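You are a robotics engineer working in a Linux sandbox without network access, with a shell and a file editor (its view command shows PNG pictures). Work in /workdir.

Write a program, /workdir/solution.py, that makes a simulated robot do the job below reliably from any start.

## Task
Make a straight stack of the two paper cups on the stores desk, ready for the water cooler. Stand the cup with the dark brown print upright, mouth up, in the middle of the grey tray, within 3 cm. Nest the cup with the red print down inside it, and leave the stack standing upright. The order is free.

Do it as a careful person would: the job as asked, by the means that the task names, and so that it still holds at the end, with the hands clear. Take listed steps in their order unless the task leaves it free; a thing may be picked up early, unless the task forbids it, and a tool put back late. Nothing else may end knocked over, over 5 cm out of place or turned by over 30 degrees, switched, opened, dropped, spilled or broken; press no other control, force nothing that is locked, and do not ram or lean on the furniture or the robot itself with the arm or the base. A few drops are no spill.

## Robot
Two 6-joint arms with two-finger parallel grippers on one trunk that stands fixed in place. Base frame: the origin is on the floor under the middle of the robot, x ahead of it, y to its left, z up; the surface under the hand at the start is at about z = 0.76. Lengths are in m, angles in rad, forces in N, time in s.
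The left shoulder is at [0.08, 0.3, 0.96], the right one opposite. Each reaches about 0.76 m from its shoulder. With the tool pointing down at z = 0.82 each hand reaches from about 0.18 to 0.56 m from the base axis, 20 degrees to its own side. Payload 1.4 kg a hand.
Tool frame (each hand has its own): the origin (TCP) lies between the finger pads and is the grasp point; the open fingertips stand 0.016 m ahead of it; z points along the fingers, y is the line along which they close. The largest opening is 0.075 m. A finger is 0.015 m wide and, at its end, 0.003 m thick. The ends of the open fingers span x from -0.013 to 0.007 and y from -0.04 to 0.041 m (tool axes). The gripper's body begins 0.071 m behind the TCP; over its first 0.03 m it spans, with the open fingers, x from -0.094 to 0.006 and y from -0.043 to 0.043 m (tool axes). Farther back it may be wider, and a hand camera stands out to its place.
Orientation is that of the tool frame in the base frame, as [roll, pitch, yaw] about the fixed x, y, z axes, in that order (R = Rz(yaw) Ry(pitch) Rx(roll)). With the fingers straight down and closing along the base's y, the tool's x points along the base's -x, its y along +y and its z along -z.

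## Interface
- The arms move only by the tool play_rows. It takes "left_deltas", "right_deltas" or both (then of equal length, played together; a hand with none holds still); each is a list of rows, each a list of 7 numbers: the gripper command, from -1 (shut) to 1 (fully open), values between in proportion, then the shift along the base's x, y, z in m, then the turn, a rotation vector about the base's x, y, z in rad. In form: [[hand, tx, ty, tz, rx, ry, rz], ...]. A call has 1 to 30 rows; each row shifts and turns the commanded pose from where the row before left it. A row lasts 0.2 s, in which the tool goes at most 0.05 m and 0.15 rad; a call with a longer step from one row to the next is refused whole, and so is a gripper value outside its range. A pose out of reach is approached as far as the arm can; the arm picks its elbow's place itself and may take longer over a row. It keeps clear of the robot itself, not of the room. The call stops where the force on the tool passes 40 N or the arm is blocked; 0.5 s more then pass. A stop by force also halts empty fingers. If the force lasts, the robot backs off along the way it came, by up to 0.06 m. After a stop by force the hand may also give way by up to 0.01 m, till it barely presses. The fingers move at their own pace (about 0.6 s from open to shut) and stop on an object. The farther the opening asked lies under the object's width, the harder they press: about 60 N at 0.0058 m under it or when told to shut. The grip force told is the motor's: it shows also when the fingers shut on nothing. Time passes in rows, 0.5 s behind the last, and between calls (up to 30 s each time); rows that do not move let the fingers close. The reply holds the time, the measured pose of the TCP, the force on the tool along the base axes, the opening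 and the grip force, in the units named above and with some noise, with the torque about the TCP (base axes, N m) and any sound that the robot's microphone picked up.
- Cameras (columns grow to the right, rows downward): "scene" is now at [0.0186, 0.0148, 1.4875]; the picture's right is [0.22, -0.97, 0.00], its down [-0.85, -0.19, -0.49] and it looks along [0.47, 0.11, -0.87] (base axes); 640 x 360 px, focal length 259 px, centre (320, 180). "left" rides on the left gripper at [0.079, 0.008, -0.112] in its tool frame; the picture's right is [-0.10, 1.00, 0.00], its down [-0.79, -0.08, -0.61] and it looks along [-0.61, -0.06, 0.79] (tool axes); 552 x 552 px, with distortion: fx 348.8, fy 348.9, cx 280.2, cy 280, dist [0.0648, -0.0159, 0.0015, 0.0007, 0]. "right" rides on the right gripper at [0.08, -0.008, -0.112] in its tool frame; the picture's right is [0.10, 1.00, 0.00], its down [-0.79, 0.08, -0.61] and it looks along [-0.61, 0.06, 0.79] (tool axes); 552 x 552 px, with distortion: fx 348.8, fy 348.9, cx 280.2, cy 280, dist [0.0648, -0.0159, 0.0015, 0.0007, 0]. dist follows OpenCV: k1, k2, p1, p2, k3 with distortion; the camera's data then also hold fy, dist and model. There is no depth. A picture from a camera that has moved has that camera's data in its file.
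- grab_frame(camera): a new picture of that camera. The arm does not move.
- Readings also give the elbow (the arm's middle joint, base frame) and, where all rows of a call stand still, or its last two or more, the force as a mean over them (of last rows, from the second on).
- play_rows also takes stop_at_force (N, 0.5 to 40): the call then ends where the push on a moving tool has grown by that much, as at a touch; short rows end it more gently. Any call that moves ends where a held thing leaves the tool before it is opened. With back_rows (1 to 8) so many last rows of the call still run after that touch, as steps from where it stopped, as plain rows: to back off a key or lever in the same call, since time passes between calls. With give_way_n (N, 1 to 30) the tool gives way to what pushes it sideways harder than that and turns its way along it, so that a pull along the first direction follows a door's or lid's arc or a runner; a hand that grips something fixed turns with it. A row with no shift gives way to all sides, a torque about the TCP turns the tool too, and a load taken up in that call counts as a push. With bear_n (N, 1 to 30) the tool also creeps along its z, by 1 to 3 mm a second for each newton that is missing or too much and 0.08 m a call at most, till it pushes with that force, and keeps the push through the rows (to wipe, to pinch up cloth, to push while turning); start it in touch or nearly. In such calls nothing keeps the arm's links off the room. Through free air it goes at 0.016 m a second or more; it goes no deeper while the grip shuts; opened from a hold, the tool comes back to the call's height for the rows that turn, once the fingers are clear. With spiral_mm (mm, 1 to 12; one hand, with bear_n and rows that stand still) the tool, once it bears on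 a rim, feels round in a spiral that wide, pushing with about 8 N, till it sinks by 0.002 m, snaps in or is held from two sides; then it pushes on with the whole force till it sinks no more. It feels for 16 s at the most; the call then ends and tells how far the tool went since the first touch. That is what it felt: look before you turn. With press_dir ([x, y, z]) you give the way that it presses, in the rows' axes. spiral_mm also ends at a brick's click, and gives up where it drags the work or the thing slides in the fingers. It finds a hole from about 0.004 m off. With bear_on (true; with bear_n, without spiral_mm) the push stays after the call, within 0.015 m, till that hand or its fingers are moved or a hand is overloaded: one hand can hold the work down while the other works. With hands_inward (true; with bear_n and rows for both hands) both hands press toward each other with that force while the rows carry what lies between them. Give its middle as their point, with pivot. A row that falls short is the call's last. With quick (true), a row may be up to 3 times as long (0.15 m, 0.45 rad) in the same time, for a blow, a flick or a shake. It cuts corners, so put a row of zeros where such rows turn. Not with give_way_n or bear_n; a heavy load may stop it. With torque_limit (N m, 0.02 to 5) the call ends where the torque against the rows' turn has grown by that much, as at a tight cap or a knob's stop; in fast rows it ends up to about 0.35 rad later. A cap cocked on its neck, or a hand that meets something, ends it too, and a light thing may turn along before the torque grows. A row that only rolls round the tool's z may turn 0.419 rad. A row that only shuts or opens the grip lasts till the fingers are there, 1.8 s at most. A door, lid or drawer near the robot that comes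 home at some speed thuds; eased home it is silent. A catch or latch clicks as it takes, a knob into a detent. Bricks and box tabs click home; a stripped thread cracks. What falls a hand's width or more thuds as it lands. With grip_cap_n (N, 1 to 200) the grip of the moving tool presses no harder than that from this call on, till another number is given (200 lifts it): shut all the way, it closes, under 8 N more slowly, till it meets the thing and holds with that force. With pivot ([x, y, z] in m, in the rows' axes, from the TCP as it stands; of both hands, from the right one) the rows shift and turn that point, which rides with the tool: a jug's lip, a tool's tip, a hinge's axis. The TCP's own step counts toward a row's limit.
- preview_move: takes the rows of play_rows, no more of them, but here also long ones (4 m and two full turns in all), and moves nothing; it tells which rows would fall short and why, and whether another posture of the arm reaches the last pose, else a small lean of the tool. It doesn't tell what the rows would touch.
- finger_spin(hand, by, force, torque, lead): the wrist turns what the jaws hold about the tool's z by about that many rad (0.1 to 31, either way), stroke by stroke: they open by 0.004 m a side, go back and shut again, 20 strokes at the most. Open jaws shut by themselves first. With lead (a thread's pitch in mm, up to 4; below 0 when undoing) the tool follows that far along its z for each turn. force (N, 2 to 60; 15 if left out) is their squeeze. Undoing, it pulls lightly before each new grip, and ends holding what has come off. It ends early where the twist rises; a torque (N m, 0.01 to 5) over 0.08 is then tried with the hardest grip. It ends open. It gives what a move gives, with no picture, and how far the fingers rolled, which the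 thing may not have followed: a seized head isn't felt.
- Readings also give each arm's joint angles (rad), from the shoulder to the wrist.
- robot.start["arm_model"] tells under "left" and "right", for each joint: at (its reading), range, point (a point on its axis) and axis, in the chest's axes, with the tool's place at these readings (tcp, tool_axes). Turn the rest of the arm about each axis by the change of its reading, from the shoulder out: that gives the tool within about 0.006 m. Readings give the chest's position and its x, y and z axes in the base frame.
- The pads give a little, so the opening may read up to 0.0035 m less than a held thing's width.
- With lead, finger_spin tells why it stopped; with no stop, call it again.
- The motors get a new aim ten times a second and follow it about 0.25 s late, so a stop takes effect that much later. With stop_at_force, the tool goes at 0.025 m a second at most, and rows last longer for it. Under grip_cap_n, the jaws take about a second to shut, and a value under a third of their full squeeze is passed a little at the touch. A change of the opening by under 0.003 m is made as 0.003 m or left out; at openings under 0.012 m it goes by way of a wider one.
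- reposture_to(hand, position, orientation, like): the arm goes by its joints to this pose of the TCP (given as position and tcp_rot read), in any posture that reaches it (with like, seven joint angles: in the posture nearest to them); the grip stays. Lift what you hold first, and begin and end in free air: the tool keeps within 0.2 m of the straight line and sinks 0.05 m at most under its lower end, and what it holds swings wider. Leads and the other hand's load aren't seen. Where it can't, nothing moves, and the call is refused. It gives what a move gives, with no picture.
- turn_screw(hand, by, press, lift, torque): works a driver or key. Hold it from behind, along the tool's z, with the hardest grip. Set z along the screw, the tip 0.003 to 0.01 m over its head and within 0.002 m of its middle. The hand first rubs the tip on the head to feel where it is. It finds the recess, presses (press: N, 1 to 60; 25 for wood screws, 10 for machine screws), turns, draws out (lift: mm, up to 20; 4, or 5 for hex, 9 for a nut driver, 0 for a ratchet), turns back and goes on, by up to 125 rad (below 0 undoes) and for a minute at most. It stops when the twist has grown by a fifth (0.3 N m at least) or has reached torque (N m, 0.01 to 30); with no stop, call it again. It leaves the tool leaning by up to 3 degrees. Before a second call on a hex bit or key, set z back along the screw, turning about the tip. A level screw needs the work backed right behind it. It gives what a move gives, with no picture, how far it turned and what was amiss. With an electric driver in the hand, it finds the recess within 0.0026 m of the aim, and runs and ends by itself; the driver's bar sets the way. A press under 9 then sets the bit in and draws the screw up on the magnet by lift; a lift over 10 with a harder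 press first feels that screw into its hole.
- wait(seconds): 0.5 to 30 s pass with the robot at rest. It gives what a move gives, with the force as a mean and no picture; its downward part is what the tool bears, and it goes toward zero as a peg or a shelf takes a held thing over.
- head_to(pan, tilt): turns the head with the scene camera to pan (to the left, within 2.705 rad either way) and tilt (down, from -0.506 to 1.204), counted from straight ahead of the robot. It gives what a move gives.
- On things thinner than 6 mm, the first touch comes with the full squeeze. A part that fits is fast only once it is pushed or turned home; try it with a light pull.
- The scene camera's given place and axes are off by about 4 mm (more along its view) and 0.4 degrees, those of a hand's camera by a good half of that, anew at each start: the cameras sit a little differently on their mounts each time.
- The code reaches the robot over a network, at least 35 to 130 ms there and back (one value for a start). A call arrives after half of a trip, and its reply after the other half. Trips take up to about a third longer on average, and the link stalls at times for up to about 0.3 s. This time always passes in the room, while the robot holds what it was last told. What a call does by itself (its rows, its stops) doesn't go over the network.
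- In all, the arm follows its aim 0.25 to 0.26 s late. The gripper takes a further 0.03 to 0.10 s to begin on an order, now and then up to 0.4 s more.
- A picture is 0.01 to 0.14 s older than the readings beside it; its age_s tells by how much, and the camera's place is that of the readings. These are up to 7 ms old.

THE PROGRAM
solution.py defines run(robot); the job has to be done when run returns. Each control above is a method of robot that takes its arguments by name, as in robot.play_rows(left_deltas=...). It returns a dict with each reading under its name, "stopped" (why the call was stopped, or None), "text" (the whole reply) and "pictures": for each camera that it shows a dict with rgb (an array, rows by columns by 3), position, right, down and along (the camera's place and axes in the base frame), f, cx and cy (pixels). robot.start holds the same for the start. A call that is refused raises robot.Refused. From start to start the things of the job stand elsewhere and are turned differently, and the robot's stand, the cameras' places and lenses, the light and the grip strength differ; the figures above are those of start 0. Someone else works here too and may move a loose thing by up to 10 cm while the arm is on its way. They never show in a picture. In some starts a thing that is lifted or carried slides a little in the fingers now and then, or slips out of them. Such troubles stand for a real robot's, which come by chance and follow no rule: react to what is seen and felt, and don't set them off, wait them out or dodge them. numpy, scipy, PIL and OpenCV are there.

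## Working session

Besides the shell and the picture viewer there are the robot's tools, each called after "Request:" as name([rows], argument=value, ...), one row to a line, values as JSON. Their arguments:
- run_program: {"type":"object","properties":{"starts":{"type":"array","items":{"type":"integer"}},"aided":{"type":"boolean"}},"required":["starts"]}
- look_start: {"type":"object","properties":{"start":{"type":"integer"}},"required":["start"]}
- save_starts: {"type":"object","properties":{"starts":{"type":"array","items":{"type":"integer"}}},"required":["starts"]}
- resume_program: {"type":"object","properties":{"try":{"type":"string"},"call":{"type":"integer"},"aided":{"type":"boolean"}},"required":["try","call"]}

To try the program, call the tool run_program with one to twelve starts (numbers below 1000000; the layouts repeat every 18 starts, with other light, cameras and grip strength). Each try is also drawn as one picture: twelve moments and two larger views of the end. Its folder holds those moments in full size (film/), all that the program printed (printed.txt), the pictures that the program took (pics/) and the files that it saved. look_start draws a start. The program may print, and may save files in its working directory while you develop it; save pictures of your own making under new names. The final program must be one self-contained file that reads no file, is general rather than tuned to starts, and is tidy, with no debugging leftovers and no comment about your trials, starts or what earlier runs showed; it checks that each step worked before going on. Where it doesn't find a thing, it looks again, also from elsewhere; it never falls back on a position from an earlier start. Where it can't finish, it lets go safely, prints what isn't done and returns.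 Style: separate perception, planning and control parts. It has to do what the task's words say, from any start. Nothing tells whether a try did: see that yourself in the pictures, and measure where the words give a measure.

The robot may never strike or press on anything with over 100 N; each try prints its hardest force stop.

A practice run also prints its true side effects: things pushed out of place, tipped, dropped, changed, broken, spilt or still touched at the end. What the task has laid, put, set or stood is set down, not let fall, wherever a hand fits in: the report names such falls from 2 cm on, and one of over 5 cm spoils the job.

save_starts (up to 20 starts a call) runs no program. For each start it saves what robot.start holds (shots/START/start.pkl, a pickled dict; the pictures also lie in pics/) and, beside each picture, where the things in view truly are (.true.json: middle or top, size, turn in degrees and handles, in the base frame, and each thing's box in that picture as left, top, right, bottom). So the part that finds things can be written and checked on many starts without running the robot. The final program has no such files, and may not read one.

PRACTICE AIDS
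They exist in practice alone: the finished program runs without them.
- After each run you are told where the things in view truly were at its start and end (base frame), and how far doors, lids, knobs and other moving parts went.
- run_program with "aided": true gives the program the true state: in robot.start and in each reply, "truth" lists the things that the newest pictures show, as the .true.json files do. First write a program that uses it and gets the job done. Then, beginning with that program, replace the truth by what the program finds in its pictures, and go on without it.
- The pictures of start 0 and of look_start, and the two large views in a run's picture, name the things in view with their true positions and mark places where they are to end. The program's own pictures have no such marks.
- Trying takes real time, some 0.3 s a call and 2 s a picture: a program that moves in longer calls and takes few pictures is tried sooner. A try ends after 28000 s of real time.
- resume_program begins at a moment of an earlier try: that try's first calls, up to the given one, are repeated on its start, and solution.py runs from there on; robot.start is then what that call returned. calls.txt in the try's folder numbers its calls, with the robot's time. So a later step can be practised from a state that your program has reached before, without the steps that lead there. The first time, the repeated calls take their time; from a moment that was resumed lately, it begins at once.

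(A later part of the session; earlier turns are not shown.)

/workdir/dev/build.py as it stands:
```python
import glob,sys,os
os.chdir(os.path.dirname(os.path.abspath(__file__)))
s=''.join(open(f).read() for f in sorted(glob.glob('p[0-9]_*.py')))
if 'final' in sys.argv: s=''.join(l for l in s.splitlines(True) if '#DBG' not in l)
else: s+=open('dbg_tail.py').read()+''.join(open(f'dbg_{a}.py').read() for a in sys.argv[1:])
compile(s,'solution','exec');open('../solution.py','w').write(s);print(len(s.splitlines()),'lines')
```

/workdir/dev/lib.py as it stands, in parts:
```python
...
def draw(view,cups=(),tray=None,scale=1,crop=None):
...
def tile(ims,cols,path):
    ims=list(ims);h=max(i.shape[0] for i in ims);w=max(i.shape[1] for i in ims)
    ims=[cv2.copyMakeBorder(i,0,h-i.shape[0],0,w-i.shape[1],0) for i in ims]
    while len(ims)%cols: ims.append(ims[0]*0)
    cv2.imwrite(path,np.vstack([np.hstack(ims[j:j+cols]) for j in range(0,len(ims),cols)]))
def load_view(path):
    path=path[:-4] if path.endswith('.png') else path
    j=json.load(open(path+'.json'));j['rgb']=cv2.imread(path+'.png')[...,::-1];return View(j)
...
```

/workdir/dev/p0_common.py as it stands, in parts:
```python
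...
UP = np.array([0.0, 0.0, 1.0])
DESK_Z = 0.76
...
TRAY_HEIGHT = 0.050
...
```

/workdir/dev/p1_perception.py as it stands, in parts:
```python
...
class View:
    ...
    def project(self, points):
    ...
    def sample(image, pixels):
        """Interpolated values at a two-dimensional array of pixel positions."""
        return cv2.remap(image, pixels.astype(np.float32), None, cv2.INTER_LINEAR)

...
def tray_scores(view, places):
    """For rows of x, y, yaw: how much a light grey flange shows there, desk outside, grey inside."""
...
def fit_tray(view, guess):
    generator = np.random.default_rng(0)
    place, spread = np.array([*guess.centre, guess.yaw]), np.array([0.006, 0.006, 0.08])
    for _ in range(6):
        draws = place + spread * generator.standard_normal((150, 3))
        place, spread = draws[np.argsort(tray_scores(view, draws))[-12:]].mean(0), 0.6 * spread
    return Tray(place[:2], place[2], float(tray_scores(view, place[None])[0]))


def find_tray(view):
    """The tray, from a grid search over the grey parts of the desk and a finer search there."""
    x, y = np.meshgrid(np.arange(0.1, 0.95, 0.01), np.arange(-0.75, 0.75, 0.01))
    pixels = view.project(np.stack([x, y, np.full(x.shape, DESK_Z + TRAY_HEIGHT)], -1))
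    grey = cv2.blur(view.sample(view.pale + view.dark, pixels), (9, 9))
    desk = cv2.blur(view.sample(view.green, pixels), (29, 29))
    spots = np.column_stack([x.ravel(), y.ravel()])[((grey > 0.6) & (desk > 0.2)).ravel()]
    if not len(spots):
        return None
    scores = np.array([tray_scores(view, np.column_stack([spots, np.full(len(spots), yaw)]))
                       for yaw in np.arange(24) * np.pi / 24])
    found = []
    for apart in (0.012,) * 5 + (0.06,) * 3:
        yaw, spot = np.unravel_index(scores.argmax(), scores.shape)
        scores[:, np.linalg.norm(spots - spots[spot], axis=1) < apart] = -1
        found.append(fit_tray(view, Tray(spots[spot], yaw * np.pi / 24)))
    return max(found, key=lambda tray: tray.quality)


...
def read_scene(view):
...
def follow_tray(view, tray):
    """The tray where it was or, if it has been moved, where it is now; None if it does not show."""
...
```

Request:
run_program(starts=[300,301,302,303,304,305,306,307,308,309,310,311])

```text
start 300: the program ran to its end; ended at 117 s after 63 calls; force stops 0; side effects: none; picture: runs/014_start300/film.png
truly, at the start (base frame, m): paper cup middle [0.514, 0.269, 0.816], turned 57.0 degrees; count parts tray top [0.532, 0.046, 0.764], turned 13.0 degrees; paper cup middle [0.486, -0.113, 0.816], turned -162.0 degrees; count sheet middle [0.485, -0.35, 0.76], its own corners [[0.371, -0.291, 0.76], [0.391, -0.438, 0.76], [0.599, -0.409, 0.76], [0.579, -0.262, 0.761]], 100% lying open; ink pad middle [0.485, 0.4, 0.766], turned -90.0 degrees; stores desk cards drawer middle [0.399, 0.262, 0.647], slid to 0.0 (shut 0.0, open 0.288); stores desk pens drawer middle [0.399, -0.458, 0.647], slid to 0.0 (shut 0.0, open 0.288); received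 stamp middle [0.665, 0.33, 0.795], turned -90.0 degrees; parts tray middle [0.532, 0.046, 0.785], turned 13.0 degrees; pen middle [0.733, -0.15, 0.765], turned -70.0 degrees; clipboard middle [0.515, -0.65, 0.769], turned -100.0 degrees; marker pen middle [0.793, -0.38, 0.769], turned -100.0 degrees
truly, at the end (base frame, m): paper cup middle [0.536, 0.044, 0.82], turned 59.0 degrees; paper cup middle [0.536, 0.044, 0.85], turned -162.0 degrees; paper cup top [0.536, 0.044, 0.769], turned 59.0 degrees; clipboard middle [0.515, -0.65, 0.769], turned -100.0 degrees; ink pad middle [0.485, 0.4, 0.766], turned -90.0 degrees; stores desk pens drawer middle [0.399, -0.458, 0.647], slid to 0.0 (shut 0.0, open 0.288)
truly, parts that move: stores desk cards drawer slides from 0 (shut) to 288 (open) mm: 0 at the start, 0 to 0 on the way, 0 at the end; stores desk pens drawer slides from 0 (shut) to 288 (open) mm: 0 at the start, 0 to 0 on the way, 0 at the end
Looking again, since the cup is not where it was.
Done: the stack stands 6 mm from the middle of the tray, the red rim 30 mm above the brown one.

start 301: the program ran to its end; ended at 101 s after 66 calls; force stops 0; side effects: none; picture: runs/014_start301/film.png
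truly, at the start (base frame, m): paper cup middle [0.528, -0.031, 0.816], turned 73.0 degrees; count parts tray top [0.426, -0.271, 0.764], turned -16.0 degrees; paper cup middle [0.335, -0.529, 0.816], turned 92.0 degrees; parts tray middle [0.426, -0.271, 0.785], turned -16.0 degrees; pen middle [0.484, -0.584, 0.765], turned -115.0 degrees; stores desk cards drawer middle [0.538, -0.097, 0.647], slid to 0.0 (shut 0.0, open 0.288); received stamp middle [0.774, -0.237, 0.795], turned -135.0 degrees; count sheet middle [0.166, -0.59, 0.76], its own corners [[0.127, -0.468, 0.76], [0.038, -0.586, 0.76], [0.206, -0.713, 0.76], [0.295, -0.595, 0.761]], 100% lying open; ink pad middle [0.697, -0.06, 0.766], turned -135.0 degrees
truly, at the end (base frame, m): paper cup middle [0.424, -0.266, 0.82], turned 54.0 degrees; paper cup middle [0.423, -0.266, 0.848], turned 107.0 degrees; count sheet middle [0.166, -0.59, 0.76], its own corners [[0.127, -0.468, 0.76], [0.038, -0.586, 0.76], [0.206, -0.713, 0.76], [0.295, -0.595, 0.761]], 100% lying open; marker pen middle [0.363, -0.789, 0.769], turned -145.0 degrees; pen middle [0.484, -0.584, 0.765], turned -115.0 degrees; right safety gear cupboard door middle [0.393, 0.871, 0.92], turned to 0.0 degrees (shut 0.0, open 105.0); clipboard middle [-0.025, -0.824, 0.769], turned -145.0 degrees; parts tray middle [0.426, -0.271, 0.785], turned -17.0 degrees
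truly, parts that move: stores desk cards drawer slides from 0 (shut) to 288 (open) mm: 0 at the start, 0 to 0 on the way, 0 at the end; right safety gear cupboard door turns from 0 (shut) to 105 (open) degrees: 0 at the start, 0 to 0 on the way, 0 at the end; stores desk pens drawer slides from 0 (shut) to 288 (open) mm: 0 at the start, 0 to 0 on the way, 0 at the end
Done: the stack stands 5 mm from the middle of the tray, the red rim 28 mm above the brown one.

start 302: the program ran to its end; ended at 122 s after 73 calls; force stops 0; side effects: none; picture: runs/014_start302/film.png
truly, at the start (base frame, m): paper cup middle [0.576, 0.274, 0.816], turned -91.0 degrees; count parts tray top [0.429, 0.179, 0.764], turned -91.0 degrees; paper cup middle [0.446, -0.039, 0.816], turned -119.0 degrees; paper cup top [0.576, 0.274, 0.765], turned -91.0 degrees; count sheet middle [0.485, -0.35, 0.76], its own corners [[0.371, -0.291, 0.76], [0.391, -0.438, 0.76], [0.599, -0.409, 0.76], [0.579, -0.262, 0.761]], 100% lying open; parts tray middle [0.429, 0.179, 0.785], turned -91.0 degrees; ink pad middle [0.485, 0.4, 0.766], turned -90.0 degrees; stores desk cards drawer middle [0.399, 0.262, 0.647], slid to 0.0 (shut 0.0, open 0.288); stores desk pens drawer middle [0.399, -0.458, 0.647], slid to 0.0 (shut 0.0, open 0.288); received stamp middle [0.665, 0.33, 0.795], turned -90.0 degrees; marker pen middle [0.765, -0.297, 0.769], turned -100.0 degrees; clipboard middle [0.515, -0.65, 0.769], turned -100.0 degrees; pen middle [0.705, -0.067, 0.765], turned -70.0 degrees
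truly, at the end (base frame, m): paper cup middle [0.43, 0.174, 0.82], turned -87.0 degrees; paper cup middle [0.43, 0.174, 0.849], turned -118.0 degrees; ink pad middle [0.485, 0.4, 0.766], turned -90.0 degrees; clipboard middle [0.515, -0.65, 0.769], turned -100.0 degrees; stores desk pens drawer middle [0.399, -0.458, 0.647], slid to 0.0 (shut 0.0, open 0.288); count sheet middle [0.485, -0.35, 0.76], its own corners [[0.371, -0.291, 0.76], [0.391, -0.438, 0.76], [0.599, -0.409, 0.76], [0.579, -0.262, 0.761]], 100% lying open
truly, parts that move: stores desk cards drawer slides from 0 (shut) to 288 (open) mm: 0 at the start, 0 to 0 on the way, 0 at the end; stores desk pens drawer slides from 0 (shut) to 288 (open) mm: 0 at the start, 0 to 0 on the way, 0 at the end
Looking again, since the cup is not where it was.
Done: the stack stands 5 mm from the middle of the tray, the red rim 30 mm above the brown one.

start 303: the program ran to its end; ended at 94 s after 58 calls; force stops 0; side effects: none; picture: runs/014_start303/film.png
truly, at the start (base frame, m): paper cup middle [0.352, 0.185, 0.816], turned -166.0 degrees; count parts tray top [0.343, 0.014, 0.764], turned -7.0 degrees; paper cup middle [0.294, -0.201, 0.816], turned -66.0 degrees; count sheet middle [0.435, -0.35, 0.76], its own corners [[0.321, -0.291, 0.76], [0.341, -0.438, 0.76], [0.549, -0.409, 0.76], [0.529, -0.262, 0.761]], 100% lying open; ink pad middle [0.435, 0.4, 0.766], turned -90.0 degrees; received stamp middle [0.615, 0.33, 0.795], turned -90.0 degrees; pen middle [0.582, -0.15, 0.765], turned -70.0 degrees; marker pen middle [0.642, -0.38, 0.769], turned -100.0 degrees; parts tray middle [0.343, 0.014, 0.785], turned -7.0 degrees; clipboard middle [0.465, -0.65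, 0.769], turned -100.0 degrees
truly, at the end (base frame, m): paper cup middle [0.344, 0.014, 0.82], turned -175.0 degrees; count parts tray top [0.343, 0.014, 0.764], turned -7.0 degrees; paper cup middle [0.344, 0.014, 0.848], turned -92.0 degrees; paper cup top [0.344, 0.014, 0.769], turned -175.0 degrees; ink pad middle [0.435, 0.4, 0.766], turned -90.0 degrees; clipboard middle [0.465, -0.65, 0.769], turned -100.0 degrees; count sheet middle [0.435, -0.35, 0.76], its own corners [[0.321, -0.291, 0.76], [0.341, -0.438, 0.76], [0.549, -0.409, 0.76], [0.529, -0.262, 0.761]], 100% lying open
Done: the stack stands 2 mm from the middle of the tray, the red rim 32 mm above the brown one.

start 304: the program ran to its end; ended at 105 s after 68 calls; force stops 0; side effects: none; picture: runs/014_start304/film.png
truly, at the start (base frame, m): paper cup middle [0.454, 0.259, 0.816], turned -137.0 degrees; count parts tray top [0.46, 0.055, 0.764], turned 2.0 degrees; paper cup middle [0.384, -0.102, 0.816], turned 120.0 degrees; count sheet middle [0.485, -0.35, 0.76], its own corners [[0.371, -0.291, 0.76], [0.391, -0.438, 0.76], [0.599, -0.409, 0.76], [0.579, -0.262, 0.761]], 100% lying open; ink pad middle [0.485, 0.4, 0.766], turned -90.0 degrees; stores desk cards drawer middle [0.399, 0.262, 0.647], slid to 0.0 (shut 0.0, open 0.288); parts tray middle [0.46, 0.055, 0.785], turned 2.0 degrees; received stamp middle [0.665, 0.33, 0.795], turned -90.0 degrees; stores desk pens drawer middle [0.399, -0.458, 0.647], slid to 0.0 (shut 0.0, open 0.288); clipboard middle [0.515, -0.65, 0.769], turned -100.0 degrees; pen middle [0.751, -0.15, 0.765], turned -70.0 degrees; marker pen middle [0.811, -0.38, 0.769], turned -100.0 degrees
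truly, at the end (base frame, m): paper cup middle [0.463, 0.056, 0.82], turned -123.0 degrees; paper cup middle [0.463, 0.055, 0.849], turned 112.0 degrees; ink pad middle [0.485, 0.4, 0.766], turned -90.0 degrees; clipboard middle [0.515, -0.65, 0.769], turned -100.0 degrees; stores desk pens drawer middle [0.399, -0.458, 0.647], slid to 0.0 (shut 0.0, open 0.288)
truly, parts that move: stores desk cards drawer slides from 0 (shut) to 288 (open) mm: 0 at the start, 0 to 0 on the way, 0 at the end; stores desk pens drawer slides from 0 (shut) to 288 (open) mm: 0 at the start, 0 to 0 on the way, 0 at the end
Done: the stack stands 5 mm from the middle of the tray, the red rim 28 mm above the brown one.

start 305: the program ran to its end; ended at 102 s after 59 calls; force stops 0; side effects: none; picture: runs/014_start305/film.png
truly, at the start (base frame, m): paper cup middle [0.442, 0.29, 0.816], turned -139.0 degrees; count parts tray top [0.296, 0.05, 0.764], turned 99.0 degrees; paper cup middle [0.455, -0.137, 0.816], turned 2.0 degrees; count sheet middle [0.435, -0.3, 0.76], its own corners [[0.321, -0.241, 0.76], [0.341, -0.388, 0.76], [0.549, -0.359, 0.76], [0.529, -0.212, 0.761]], 100% lying open; ink pad middle [0.435, 0.45, 0.766], turned -90.0 degrees; marker pen middle [0.667, -0.33, 0.769], turned -100.0 degrees; pen middle [0.607, -0.1, 0.765], turned -70.0 degrees; clipboard middle [0.465, -0.6, 0.769], turned -100.0 degrees; parts tray middle [0.296, 0.05, 0.785], turned 99.0 degrees; issued stamp middle [0.615, 0.5, 0.795], turned -90.0 degrees; received stamp middle [0.615, 0.38, 0.795], turned -90.0 degrees
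truly, at the end (base frame, m): paper cup middle [0.298, 0.056, 0.82], turned -132.0 degrees; count parts tray top [0.296, 0.05, 0.764], turned 99.0 degrees; paper cup middle [0.298, 0.056, 0.849], turned 4.0 degrees; paper cup top [0.298, 0.056, 0.769], turned -132.0 degrees; clipboard middle [0.465, -0.6, 0.769], turned -100.0 degrees; ink pad middle [0.435, 0.45, 0.766], turned -90.0 degrees; count sheet middle [0.435, -0.3, 0.76], its own corners [[0.321, -0.241, 0.76], [0.341, -0.388, 0.76], [0.549, -0.359, 0.76], [0.529, -0.212, 0.761]], 100% lying open
Done: the stack stands 9 mm from the middle of the tray, the red rim 28 mm above the brown one.

start 306: the program ran to its end; ended at 105 s after 63 calls; force stops 0; side effects: none; picture: runs/014_start306/film.png
truly, at the start (base frame, m): paper cup middle [0.371, 0.194, 0.816], turned -123.0 degrees; count parts tray top [0.4, -0.016, 0.764], turned 162.0 degrees; paper cup middle [0.563, -0.193, 0.816], turned 68.0 degrees; count sheet middle [0.485, -0.35, 0.76], its own corners [[0.371, -0.291, 0.76], [0.391, -0.438, 0.76], [0.599, -0.409, 0.76], [0.579, -0.262, 0.761]], 100% lying open; ink pad middle [0.485, 0.4, 0.766], turned -90.0 degrees; stores desk cards drawer middle [0.399, 0.262, 0.647], slid to 0.0 (shut 0.0, open 0.288); stores desk pens drawer middle [0.399, -0.458, 0.647], slid to 0.0 (shut 0.0, open 0.288); received stamp middle [0.665, 0.33, 0.795], turned -90.0 degrees; parts tray middle [0.4, -0.016, 0.785], turned 162.0 degrees; pen middle [0.705, -0.206, 0.765], turned -70.0 degrees; clipboard middle [0.515, -0.65, 0.769], turned -100.0 degrees; marker pen middle [0.765, -0.436, 0.769], turned -100.0 degrees
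truly, at the end (base frame, m): paper cup middle [0.402, -0.015, 0.82], turned -122.0 degrees; paper cup middle [0.402, -0.015, 0.848], turned 79.0 degrees; ink pad middle [0.485, 0.4, 0.766], turned -90.0 degrees; clipboard middle [0.515, -0.65, 0.769], turned -100.0 degrees; stores desk pens drawer middle [0.399, -0.458, 0.647], slid to 0.0 (shut 0.0, open 0.288)
truly, parts that move: stores desk cards drawer slides from 0 (shut) to 288 (open) mm: 0 at the start, 0 to 0 on the way, 0 at the end; stores desk pens drawer slides from 0 (shut) to 288 (open) mm: 0 at the start, 0 to 0 on the way, 0 at the end
Done: the stack stands 4 mm from the middle of the tray, the red rim 26 mm above the brown one.

start 307: the program ran to its end; ended at 96 s after 66 calls; force stops 0; side effects: none; picture: runs/014_start307/film.png
truly, at the start (base frame, m): paper cup middle [0.448, 0.23, 0.816], turned -26.0 degrees; count parts tray top [0.341, 0.026, 0.764], turned 176.0 degrees; paper cup middle [0.381, -0.182, 0.816], turned -110.0 degrees; count sheet middle [0.485, -0.35, 0.76], its own corners [[0.371, -0.291, 0.76], [0.391, -0.438, 0.76], [0.599, -0.409, 0.76], [0.579, -0.262, 0.761]], 100% lying open; ink pad middle [0.485, 0.4, 0.766], turned -90.0 degrees; stores desk cards drawer middle [0.399, 0.262, 0.647], slid to 0.0 (shut 0.0, open 0.288); pen middle [0.589, -0.15, 0.765], turned -70.0 degrees; received stamp middle [0.665, 0.33, 0.795], turned -90.0 degrees; stores desk pens drawer middle [0.399, -0.458, 0.647], slid to 0.0 (shut 0.0, open 0.288); marker pen middle [0.649, -0.38, 0.769], turned -100.0 degrees; parts tray middle [0.341, 0.026, 0.785], turned 176.0 degrees; clipboard middle [0.515, -0.65, 0.769], turned -100.0 degrees
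truly, at the end (base frame, m): paper cup middle [0.345, 0.025, 0.82], turned -24.0 degrees; count parts tray top [0.341, 0.026, 0.764], turned 176.0 degrees; paper cup middle [0.345, 0.025, 0.85], turned -109.0 degrees; paper cup top [0.345, 0.025, 0.769], turned -24.0 degrees; ink pad middle [0.485, 0.4, 0.766], turned -90.0 degrees; clipboard middle [0.515, -0.65, 0.769], turned -100.0 degrees; stores desk pens drawer middle [0.399, -0.458, 0.647], slid to 0.0 (shut 0.0, open 0.288)
truly, parts that move: stores desk cards drawer slides from 0 (shut) to 288 (open) mm: 0 at the start, 0 to 0 on the way, 0 at the end; stores desk pens drawer slides from 0 (shut) to 288 (open) mm: 0 at the start, 0 to 0 on the way, 0 at the end
Done: the stack stands 5 mm from the middle of the tray, the red rim 30 mm above the brown one.

start 308: the program ran to its end; ended at 160 s after 92 calls; force stops 0; side effects: none; picture: runs/014_start308/film.png
truly, at the start (base frame, m): paper cup middle [0.508, 0.282, 0.816], turned 68.0 degrees; count parts tray top [0.656, -0.005, 0.764], turned -173.0 degrees; paper cup middle [0.516, -0.254, 0.816], turned -15.0 degrees; paper cup top [0.508, 0.282, 0.765], turned 68.0 degrees; count sheet middle [0.635, -0.4, 0.76], its own corners [[0.521, -0.341, 0.76], [0.541, -0.488, 0.76], [0.749, -0.459, 0.76], [0.729, -0.312, 0.761]], 100% lying open; stores desk pens drawer middle [0.549, -0.508, 0.647], slid to 0.0 (shut 0.0, open 0.288); parts tray middle [0.656, -0.005, 0.785], turned -173.0 degrees; ink pad middle [0.635, 0.35, 0.766], turned -90.0 degrees
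truly, at the end (base frame, m): paper cup middle [0.671, -0.006, 0.82], turned 51.0 degrees; count parts tray top [0.656, -0.005, 0.764], turned -173.0 degrees; paper cup middle [0.672, -0.006, 0.848], turned -52.0 degrees
truly, parts that move: stores desk pens drawer slides from 0 (shut) to 288 (open) mm: 0 at the start, 0 to 0 on the way, 0 at the end; stores desk cards drawer slides from 0 (shut) to 288 (open) mm: 0 at the start, 0 to 0 on the way, 0 at the end
Looking again, since the cup is not where it was.
Looking again, since a move was stopped: stopped in row 6 (left hand): the held thing left the tool; the commanded pose is now the measured one.
Done: the stack stands 16 mm from the middle of the tray, the red rim 26 mm above the brown one.

start 309: the program ran to its end; ended at 114 s after 73 calls; force stops 0; side effects: none; picture: runs/014_start309/film.png
truly, at the start (base frame, m): paper cup middle [0.699, 0.211, 0.816], turned 54.0 degrees; count parts tray top [0.517, 0.102, 0.764], turned 177.0 degrees; paper cup middle [0.565, -0.169, 0.816], turned -107.0 degrees; paper cup top [0.699, 0.211, 0.765], turned 54.0 degrees; count sheet middle [0.535, -0.35, 0.76], its own corners [[0.421, -0.291, 0.76], [0.441, -0.438, 0.76], [0.649, -0.409, 0.76], [0.629, -0.262, 0.761]], 100% lying open; ink pad middle [0.535, 0.4, 0.766], turned -90.0 degrees; stores desk cards drawer middle [0.449, 0.262, 0.647], slid to 0.0 (shut 0.0, open 0.288); parts tray middle [0.517, 0.102, 0.785], turned 177.0 degrees; stores desk pens drawer middle [0.449, -0.458, 0.647], slid to 0.0 (shut 0.0, open 0.288); received stamp middle [0.715, 0.33, 0.795], turned -90.0 degrees; clipboard middle [0.565, -0.65, 0.769], turned -100.0 degrees
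truly, at the end (base frame, m): paper cup middle [0.522, 0.1, 0.82], turned 38.0 degrees; paper cup middle [0.522, 0.1, 0.849], turned -123.0 degrees
truly, parts that move: stores desk cards drawer slides from 0 (shut) to 288 (open) mm: 0 at the start, 0 to 0 on the way, 0 at the end; stores desk pens drawer slides from 0 (shut) to 288 (open) mm: 0 at the start, 0 to 0 on the way, 0 at the end
Done: the stack stands 6 mm from the middle of the tray, the red rim 26 mm above the brown one.

start 310: the program ran to its end; ended at 113 s after 81 calls; force stops 0; side effects: none; picture: runs/014_start310/film.png
truly, at the start (base frame, m): paper cup middle [0.65, 0.155, 0.816], turned -118.0 degrees; count parts tray top [0.599, -0.065, 0.764], turned 144.0 degrees; paper cup middle [0.395, -0.153, 0.816], turned -164.0 degrees; ink pad middle [0.485, 0.35, 0.766], turned -90.0 degrees; count sheet middle [0.485, -0.4, 0.76], its own corners [[0.371, -0.341, 0.76], [0.391, -0.488, 0.76], [0.599, -0.459, 0.76], [0.579, -0.312, 0.761]], 100% lying open; stores desk cards drawer middle [0.399, 0.212, 0.647], slid to 0.0 (shut 0.0, open 0.288); received stamp middle [0.665, 0.28, 0.795], turned -90.0 degrees; issued stamp middle [0.665, 0.4, 0.795], turned -90.0 degrees; stores desk pens drawer middle [0.399, -0.508, 0.647], slid to 0.0 (shut 0.0, open 0.288); parts tray middle [0.599, -0.065, 0.785], turned 144.0 degrees; pen middle [0.773, -0.2, 0.765], turned -70.0 degrees; clipboard middle [0.515, -0.7, 0.769], turned -100.0 degrees
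truly, at the end (base frame, m): paper cup middle [0.602, -0.067, 0.82], turned -102.0 degrees; paper cup middle [0.602, -0.067, 0.85], turned -169.0 degrees; count sheet middle [0.485, -0.4, 0.76], its own corners [[0.371, -0.341, 0.76], [0.391, -0.488, 0.76], [0.599, -0.459, 0.76], [0.579, -0.312, 0.761]], 100% lying open; stores desk pens drawer middle [0.399, -0.508, 0.647], slid to 0.0 (shut 0.0, open 0.288); clipboard middle [0.515, -0.7, 0.769], turned -100.0 degrees
truly, parts that move: stores desk cards drawer slides from 0 (shut) to 288 (open) mm: 0 at the start, 0 to 0 on the way, 0 at the end; stores desk pens drawer slides from 0 (shut) to 288 (open) mm: 0 at the start, 0 to 0 on the way, 0 at the end
Done: the stack stands 5 mm from the middle of the tray, the red rim 30 mm above the brown one.

start 311: the program ran to its end; ended at 96 s after 59 calls; force stops 0; side effects: none; picture: runs/014_start311/film.png
truly, at the start (base frame, m): paper cup middle [0.341, 0.271, 0.816], turned -118.0 degrees; count parts tray top [0.5, 0.146, 0.764], turned 91.0 degrees; paper cup middle [0.356, -0.122, 0.816], turned 60.0 degrees; paper cup top [0.341, 0.271, 0.765], turned -118.0 degrees; count sheet middle [0.485, -0.35, 0.76], its own corners [[0.371, -0.291, 0.76], [0.391, -0.438, 0.76], [0.599, -0.409, 0.76], [0.579, -0.262, 0.761]], 100% lying open; ink pad middle [0.485, 0.4, 0.766], turned -90.0 degrees; parts tray middle [0.5, 0.146, 0.785], turned 91.0 degrees; stores desk cards drawer middle [0.399, 0.262, 0.647], slid to 0.0 (shut 0.0, open 0.288); received stamp middle [0.665, 0.33, 0.795], turned -90.0 degrees; stores desk pens drawer middle [0.399, -0.458, 0.647], slid to 0.0 (shut 0.0, open 0.288); marker pen middle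 [0.765, -0.318, 0.769], turned -100.0 degrees; pen middle [0.705, -0.088, 0.765], turned -70.0 degrees; clipboard middle [0.515, -0.65, 0.769], turned -100.0 degrees
truly, at the end (base frame, m): paper cup middle [0.498, 0.143, 0.82], turned -115.0 degrees; paper cup middle [0.498, 0.143, 0.848], turned 60.0 degrees; stores desk pens drawer middle [0.399, -0.458, 0.647], slid to 0.0 (shut 0.0, open 0.288); ink pad middle [0.485, 0.4, 0.766], turned -90.0 degrees; clipboard middle [0.515, -0.65, 0.769], turned -100.0 degrees; count sheet middle [0.485, -0.35, 0.76], its own corners [[0.371, -0.291, 0.76], [0.391, -0.438, 0.76], [0.599, -0.409, 0.76], [0.579, -0.262, 0.761]], 100% lying open
truly, parts that move: stores desk cards drawer slides from 0 (shut) to 288 (open) mm: 0 at the start, 0 to 0 on the way, 0 at the end; stores desk pens drawer slides from 0 (shut) to 288 (open) mm: 0 at the start, 0 to 0 on the way, 0 at the end
Done: the stack stands 3 mm from the middle of the tray, the red rim 26 mm above the brown one.
```

View /workdir/runs/014_start308/film.png

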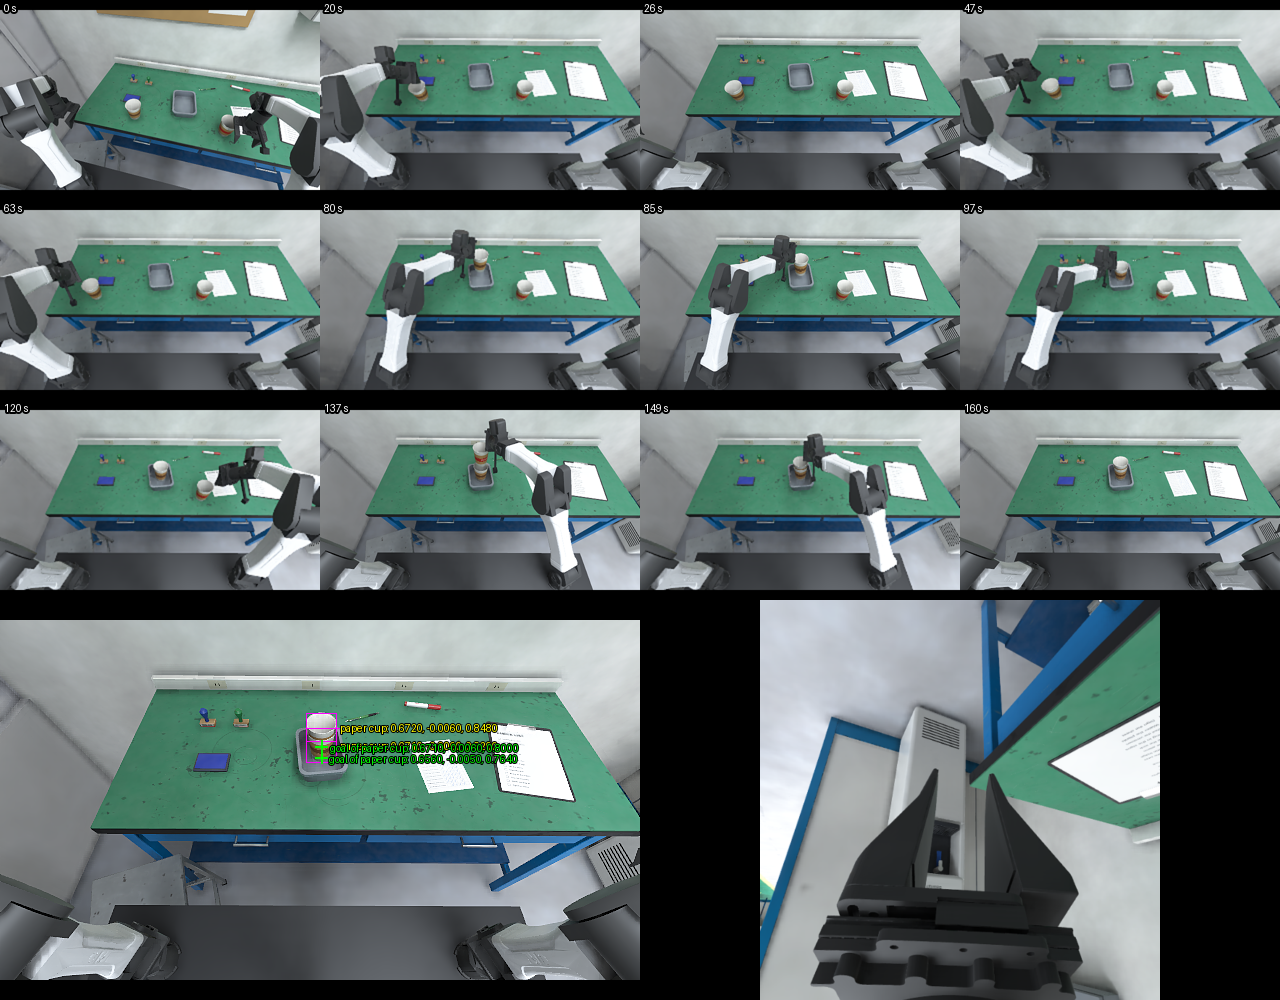

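```bash
cd /workdir; cut -c1-170 runs/014_start308/calls.txt | head -100; ls runs/014_start308 runs/014_start308/pics runs/014_start308/film
```

```text
1 3.8 s play_rows
2 8.2 s play_rows
3 9.5 s head_to
4 9.6 s grab_frame
5 19.6 s play_rows
6 19.7 s grab_frame
7 24.8 s play_rows
8 25.9 s head_to
9 26.0 s grab_frame
10 35.1 s play_rows
11 35.2 s grab_frame
12 37.4 s play_rows
13 38.2 s play_rows
14 38.3 s grab_frame
15 40.1 s play_rows
16 40.9 s play_rows
17 41.0 s grab_frame
18 44.6 s play_rows
19 46.9 s play_rows
20 48.1 s play_rows
21 52.8 s play_rows
22 53.9 s head_to
23 54.0 s grab_frame
24 63.4 s play_rows
25 63.5 s grab_frame
26 65.7 s play_rows
27 65.8 s grab_frame
28 67.8 s play_rows
29 68.6 s play_rows
30 68.7 s grab_frame
31 71.8 s play_rows
32 73.7 s play_rows
33 73.8 s grab_frame
34 79.8 s play_rows
35 81.1 s play_rows
36 81.2 s grab_frame
37 81.4 s grab_frame
38 83.0 s play_rows
39 84.2 s play_rows
40 84.3 s grab_frame
41 84.6 s grab_frame
42 87.0 s play_rows
43 88.2 s play_rows
44 88.4 s grab_frame
45 88.6 s grab_frame
46 89.9 s play_rows
47 90.8 s play_rows
48 90.9 s grab_frame
49 91.1 s grab_frame
50 92.7 s play_rows
51 93.5 s play_rows
52 94.3 s play_rows
53 95.1 s play_rows
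54 95.9 s play_rows
55 97.0 s play_rows
56 98.6 s play_rows
57 100.0 s play_rows
58 106.6 s play_rows
59 109.0 s play_rows
60 110.2 s head_to
61 110.3 s grab_frame
62 120.3 s play_rows
63 120.4 s grab_frame
64 122.5 s play_rows
65 122.8 s grab_frame
66 124.5 s play_rows
67 125.3 s play_rows
68 125.4 s grab_frame
69 128.6 s play_rows
70 131.0 s play_rows
71 131.1 s grab_frame
72 135.1 s play_rows
73 135.2 s grab_frame
74 135.5 s grab_frame
75 137.1 s play_rows
76 137.2 s grab_frame
77 137.5 s grab_frame
78 139.9 s play_rows
79 140.8 s play_rows
80 141.0 s grab_frame
81 141.3 s grab_frame
82 143.3 s play_rows
83 144.2 s play_rows
84 145.0 s play_rows
85 145.8 s play_rows
86 147.3 s play_rows
87 148.9 s play_rows
88 150.3 s play_rows
89 156.9 s play_rows
90 159.0 s play_rows
91 160.1 s head_to
92 160.2 s grab_frame
runs/014_start308:
calls.txt
film
film.png
pics
printed.txt
solution.py

runs/014_start308/film:
00_0s.png
01_20s.png
02_26s.png
03_47s.png
04_63s.png
05_80s.png
06_85s.png
07_97s.png
08_120s.png
09_137s.png
10_149s.png
11_160s.png

runs/014_start308/pics:
000_left.json
000_left.png
000_right.json
000_right.png
000_scene.json
000_scene.png
005_scene.json
005_scene.png
008_left.json
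008_left.png
012_scene.json
012_scene.png
015_left.json
015_left.png
018_left.json
018_left.png
022_left.json
022_left.png
030_scene.json
030_scene.png
033_left.json
033_left.png
035_left.json
035_left.png
039_left.json
039_left.png
043_left.json
043_left.png
047_left.json
047_left.png
048_scene.json
048_scene.png
051_left.json
051_left.png
052_scene.json
052_scene.png
055_left.json
055_left.png
056_scene.json
056_scene.png
059_left.json
059_left.png
060_scene.json
060_scene.png
074_scene.json
074_scene.png
077_right.json
077_right.png
079_right.json
079_right.png
082_right.json
082_right.png
086_right.json
086_right.png
088_right.json
088_right.png
089_scene.json
089_scene.png
091_right.json
091_right.png
092_scene.json
092_scene.png
095_right.json
095_right.png
096_scene.json
096_scene.png
109_scene.json
109_scene.png
```

```bash
cd /workdir/dev; cat > /tmp/v6.py <<'E'
import sys;sys.path.insert(0,'/workdir/dev')
from lib import *
d='../runs/014_start308/pics/'
s=read_scene(load_view(d+'030_scene.png'));print(s.tray,s.brown);tray=s.tray
ims=[]
for n in ('048','052','056','060','074','109'):
    v=load_view(d+n+'_scene.png');t=follow_tray(v,tray);t2=find_tray(v);tray=t or tray
    print(n,t,'| find',t2)
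    if n in('074','109'): sc=read_scene(v);print(sc.brown,sc.rise)
    ims.append(draw(v,[],t,scale=5,crop=(s.tray.floor+0.08*UP,230)))
tile(ims,3,'/tmp/s.png')
E
OMP_NUM_THREADS=1 python3 /tmp/v6.py
```

```text
Tray(centre=array([ 0.6519, -0.002 ]), yaw=np.float64(0.1143040613469613), quality=0.7841677069664001) Cup(foot=array([0.5245, 0.3846, 0.76  ]), axis=array([0., 0., 1.]), colour='brown', quality=0.8226589913122503, sharpness=0.6892176131529328)
048 Tray(centre=array([ 0.6525, -0.0021]), yaw=np.float64(0.11183189976073322), quality=0.6669835448265076) | find Tray(centre=array([ 0.6525, -0.0021]), yaw=np.float64(0.11214780157502517), quality=0.6676690578460693)
052 Tray(centre=array([ 0.6524, -0.0022]), yaw=np.float64(0.1107898563000868), quality=0.6674594283103943) | find Tray(centre=array([ 0.6524, -0.0021]), yaw=np.float64(0.11081812206867887), quality=0.6673924922943115)
056 Tray(centre=array([ 0.6533, -0.0018]), yaw=np.float64(0.11741971897426283), quality=0.5643904805183411) | find Tray(centre=array([ 0.6535, -0.0018]), yaw=np.float64(0.11875273949726269), quality=0.5649798512458801)
060 Tray(centre=array([ 0.6533, -0.0021]), yaw=np.float64(0.11093720921691723), quality=0.5730152726173401) | find Tray(centre=array([ 0.621 , -0.0055]), yaw=np.float64(0.10619922957054456), quality=0.3812042772769928)
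074 Tray(centre=array([ 0.6525, -0.0021]), yaw=np.float64(0.11433469779441009), quality=0.649255096912384) | find Tray(centre=array([ 0.6525, -0.0021]), yaw=np.float64(0.11337914513319929), quality=0.6489960551261902)
Cup(foot=array([ 0.662 , -0.0056,  0.764 ]), axis=array([0., 0., 1.]), colour='brown', quality=0.8946653634871822, sharpness=0.5111799410946345) 0.0
109 Tray(centre=array([ 0.6528, -0.0019]), yaw=np.float64(0.1205537470750015), quality=0.6759971976280212) | find Tray(centre=array([ 0.6528, -0.0019]), yaw=np.float64(0.12170766497092551), quality=0.6757490634918213)
Cup(foot=array([ 0.6689, -0.0035,  0.764 ]), axis=array([0., 0., 1.]), colour='brown', quality=0.8941241992922081, sharpness=0.2752834981941701) 0.026000000000000002
```

View /tmp/s.png

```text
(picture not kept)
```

```bash
cd /workdir/dev; cat > /tmp/v7.py <<'E'
import sys;sys.path.insert(0,'/workdir/dev')
from lib import *
view=load_view('../runs/014_start308/pics/060_scene.png')
x, y = np.meshgrid(np.arange(0.1, 0.95, 0.01), np.arange(-0.75, 0.75, 0.01))
pixels = view.project(np.stack([x, y, np.full(x.shape, DESK_Z + TRAY_HEIGHT)], -1))
grey = cv2.blur(view.sample(view.pale + view.dark, pixels), (9, 9))
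desk = cv2.blur(view.sample(view.green, pixels), (29, 29))
sl=(slice(73,78),slice(51,59))
print(x[sl][0],y[sl][:,0]);print(grey[sl]);print(desk[sl])
sp=np.column_stack([x[sl].ravel(),y[sl].ravel()])
sc=np.array([tray_scores(view, np.column_stack([sp, np.full(len(sp), yaw)])) for yaw in np.arange(24)*np.pi/24]).max(0)
print(sc.reshape(5,8))
for f in ('../runs/014_start308/pics/109_scene.png','../runs/014_start308/pics/074_scene.png','../runs/013_start128/pics/211_scene.png'):
    view=load_view(f);pixels = view.project(np.stack([x, y, np.full(x.shape, DESK_Z + TRAY_HEIGHT)], -1))
    print(f);print(cv2.blur(view.sample(view.pale + view.dark, pixels), (9, 9))[74:76,51:59])
E
OMP_NUM_THREADS=1 python3 /tmp/v7.py
```

```text
[0.61 0.62 0.63 0.64 0.65 0.66 0.67 0.68] [-0.02 -0.01  0.    0.01  0.02]
[[0.77   0.6959 0.6262 0.6106 0.6086 0.6086 0.6323 0.6939]
 [0.7612 0.6751 0.5931 0.5658 0.5638 0.5638 0.5875 0.6491]
 [0.7612 0.6751 0.5931 0.5658 0.5637 0.5637 0.5875 0.649 ]
 [0.7612 0.6751 0.5934 0.5714 0.5714 0.5714 0.5951 0.6567]
 [0.7828 0.709  0.6397 0.6277 0.6276 0.6276 0.6514 0.7126]]
[[0.5616 0.5406 0.5204 0.5001 0.4838 0.4729 0.4626 0.4572]
 [0.5499 0.5277 0.5063 0.4848 0.4674 0.4553 0.4437 0.4372]
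 [0.5378 0.5144 0.4918 0.4691 0.4505 0.4373 0.4245 0.4168]
 [0.5243 0.4996 0.4758 0.452  0.4322 0.418  0.404  0.3951]
 [0.5098 0.484  0.459  0.434  0.413  0.3976 0.3825 0.3723]]
[[0.0928 0.0968 0.119  0.1423 0.1399 0.1365 0.1266 0.0871]
 [0.2805 0.2547 0.2145 0.1701 0.2289 0.2358 0.1352 0.1169]
 [0.2134 0.2145 0.2339 0.2458 0.4547 0.4754 0.3741 0.3399]
 [0.1126 0.1367 0.1094 0.1454 0.1541 0.1644 0.161  0.1843]
 [0.1669 0.2026 0.264  0.1584 0.126  0.136  0.1065 0.104 ]]
../runs/014_start308/pics/109_scene.png
[[0.7519 0.6736 0.6235 0.6147 0.6103 0.6007 0.6371 0.7006]
 [0.7519 0.6736 0.6235 0.6147 0.6103 0.6007 0.6371 0.7006]]
../runs/014_start308/pics/074_scene.png
[[0.7068 0.6402 0.6233 0.6233 0.6233 0.6387 0.6928 0.7666]
 [0.7068 0.6402 0.6233 0.6233 0.6233 0.6387 0.6928 0.7666]]
../runs/013_start128/pics/211_scene.png
[[0.7181 0.632  0.6017 0.5979 0.5921 0.5955 0.646  0.7158]
 [0.7181 0.632  0.6017 0.5979 0.5921 0.5955 0.646  0.7158]]
```

```bash
cd /workdir/dev; cp ../solution.py final_v1.py; python3 - <<'E'
s=open('p1_perception.py').read()
s=s.replace('''    """The tray, from a grid search over the grey parts of the desk and a finer search there."""''',
'''    """The tray, from a grid search over the covered parts of the desk and finer ones at the best places."""''')
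s=s.replace("    grey = cv2.blur(view.sample(view.pale + view.dark, pixels), (9, 9))\n",
            "    covered = cv2.blur(view.sample(view.pale + view.dark + view.warm, pixels), (9, 9))\n")
s=s.replace("[((grey > 0.6) & (desk > 0.2)).ravel()]","[((covered > 0.6) & (desk > 0.2)).ravel()]")
s=s.replace("    for apart in (0.012,) * 5 + (0.06,) * 3:\n","    for _ in range(6):\n").replace("axis=1) < apart] = -1","axis=1) < 0.015] = -1")
open('p1_perception.py','w').write(s)
E
sed -n '/^def find_tray/,/^def sleeve_spots/p' p1_perception.py
cat > t_tray3.py <<'E'
from lib import *
from multiprocessing import Pool
def one(d):
    out=[];first=None
    for f in sorted(glob.glob(d+'/pics/*scene.png'))[1:]:
        v=load_view(f);t=find_tray(v);first=first or t;s=fit_tray(v,first)
        out.append((np.linalg.norm(t.centre-first.centre)*1e3,f[8:],round(t.quality,2),round(s.quality,2)))
    return out
if __name__=='__main__':
    R=sum(Pool().map(one,sorted(sum((glob.glob(p) for p in sys.argv[1:]),[]))),[])
    print(len(R),'median',np.median([r[0] for r in R]))
    for r in sorted(R,key=lambda r:-r[0])[:10]: print(r)
    print()
    for r in sorted(R,key=lambda r:r[2])[:6]: print(r)
E
OMP_NUM_THREADS=1 timeout 560 python3 t_tray3.py '../runs/014_*' '../runs/013_*' '../runs/007_*' '../runs/006_*'
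```

```text
def find_tray(view):
    """The tray, from a grid search over the covered parts of the desk and finer ones at the best places."""
    x, y = np.meshgrid(np.arange(0.1, 0.95, 0.01), np.arange(-0.75, 0.75, 0.01))
    pixels = view.project(np.stack([x, y, np.full(x.shape, DESK_Z + TRAY_HEIGHT)], -1))
    covered = cv2.blur(view.sample(view.pale + view.dark + view.warm, pixels), (9, 9))
    desk = cv2.blur(view.sample(view.green, pixels), (29, 29))
    spots = np.column_stack([x.ravel(), y.ravel()])[((covered > 0.6) & (desk > 0.2)).ravel()]
    if not len(spots):
        return None
    scores = np.array([tray_scores(view, np.column_stack([spots, np.full(len(spots), yaw)]))
                       for yaw in np.arange(24) * np.pi / 24])
    found = []
    for _ in range(6):
        yaw, spot = np.unravel_index(scores.argmax(), scores.shape)
        scores[:, np.linalg.norm(spots - spots[spot], axis=1) < 0.015] = -1
        found.append(fit_tray(view, Tray(spots[spot], yaw * np.pi / 24)))
    return max(found, key=lambda tray: tray.quality)


def sleeve_spots(view):
404 median 0.4466789770572119
(np.float64(3.660780511159122), '013_start128/pics/159_scene.png', 0.6, 0.6)
(np.float64(3.1580385738353924), '013_start128/pics/211_scene.png', 0.69, 0.69)
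(np.float64(3.140479355034937), '013_start128/pics/155_scene.png', 0.71, 0.71)
(np.float64(2.8433882134624344), '013_start128/pics/197_scene.png', 0.64, 0.64)
(np.float64(2.6925820036697234), '013_start128/pics/171_scene.png', 0.7, 0.7)
(np.float64(2.5207757229428314), '013_start128/pics/193_scene.png', 0.7, 0.7)
(np.float64(2.4928980988928244), '013_start128/pics/189_scene.png', 0.69, 0.69)
(np.float64(2.3293466955903694), '006_start12/pics/052_scene.png', 0.35, 0.35)
(np.float64(1.7251058445224778), '013_start137/pics/187_scene.png', 0.68, 0.68)
(np.float64(1.7220403375862203), '013_start137/pics/202_scene.png', 0.66, 0.66)

(np.float64(2.3293466955903694), '006_start12/pics/052_scene.png', 0.35, 0.35)
(np.float64(1.607306670473692), '013_start137/pics/121_scene.png', 0.45, 0.45)
(np.float64(0.6198440119988239), '013_start137/pics/125_scene.png', 0.47, 0.47)
(np.float64(0.3959328636751964), '013_start137/pics/129_scene.png', 0.49, 0.49)
(np.float64(0.6978672619149519), '013_start137/pics/161_scene.png', 0.5, 0.5)
(np.float64(0.37474645380221394), '014_start310/pics/037_scene.png', 0.5, 0.5)
```

```bash
cd /workdir/dev; python3 build.py final; diff final_v1.py ../solution.py; grep -c -i "dbg" ../solution.py; awk 'length>120' ../solution.py
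```

```text
1300 lines
472c472
<     """The tray, from a grid search over the grey parts of the desk and a finer search there."""
---
>     """The tray, from a grid search over the covered parts of the desk and finer ones at the best places."""
475c475
<     grey = cv2.blur(view.sample(view.pale + view.dark, pixels), (9, 9))
---
>     covered = cv2.blur(view.sample(view.pale + view.dark + view.warm, pixels), (9, 9))
477c477
<     spots = np.column_stack([x.ravel(), y.ravel()])[((grey > 0.6) & (desk > 0.2)).ravel()]
---
>     spots = np.column_stack([x.ravel(), y.ravel()])[((covered > 0.6) & (desk > 0.2)).ravel()]
483c483
<     for apart in (0.012,) * 5 + (0.06,) * 3:
---
>     for _ in range(6):
485c485
<         scores[:, np.linalg.norm(spots - spots[spot], axis=1) < apart] = -1
---
>         scores[:, np.linalg.norm(spots - spots[spot], axis=1) < 0.015] = -1
0
```

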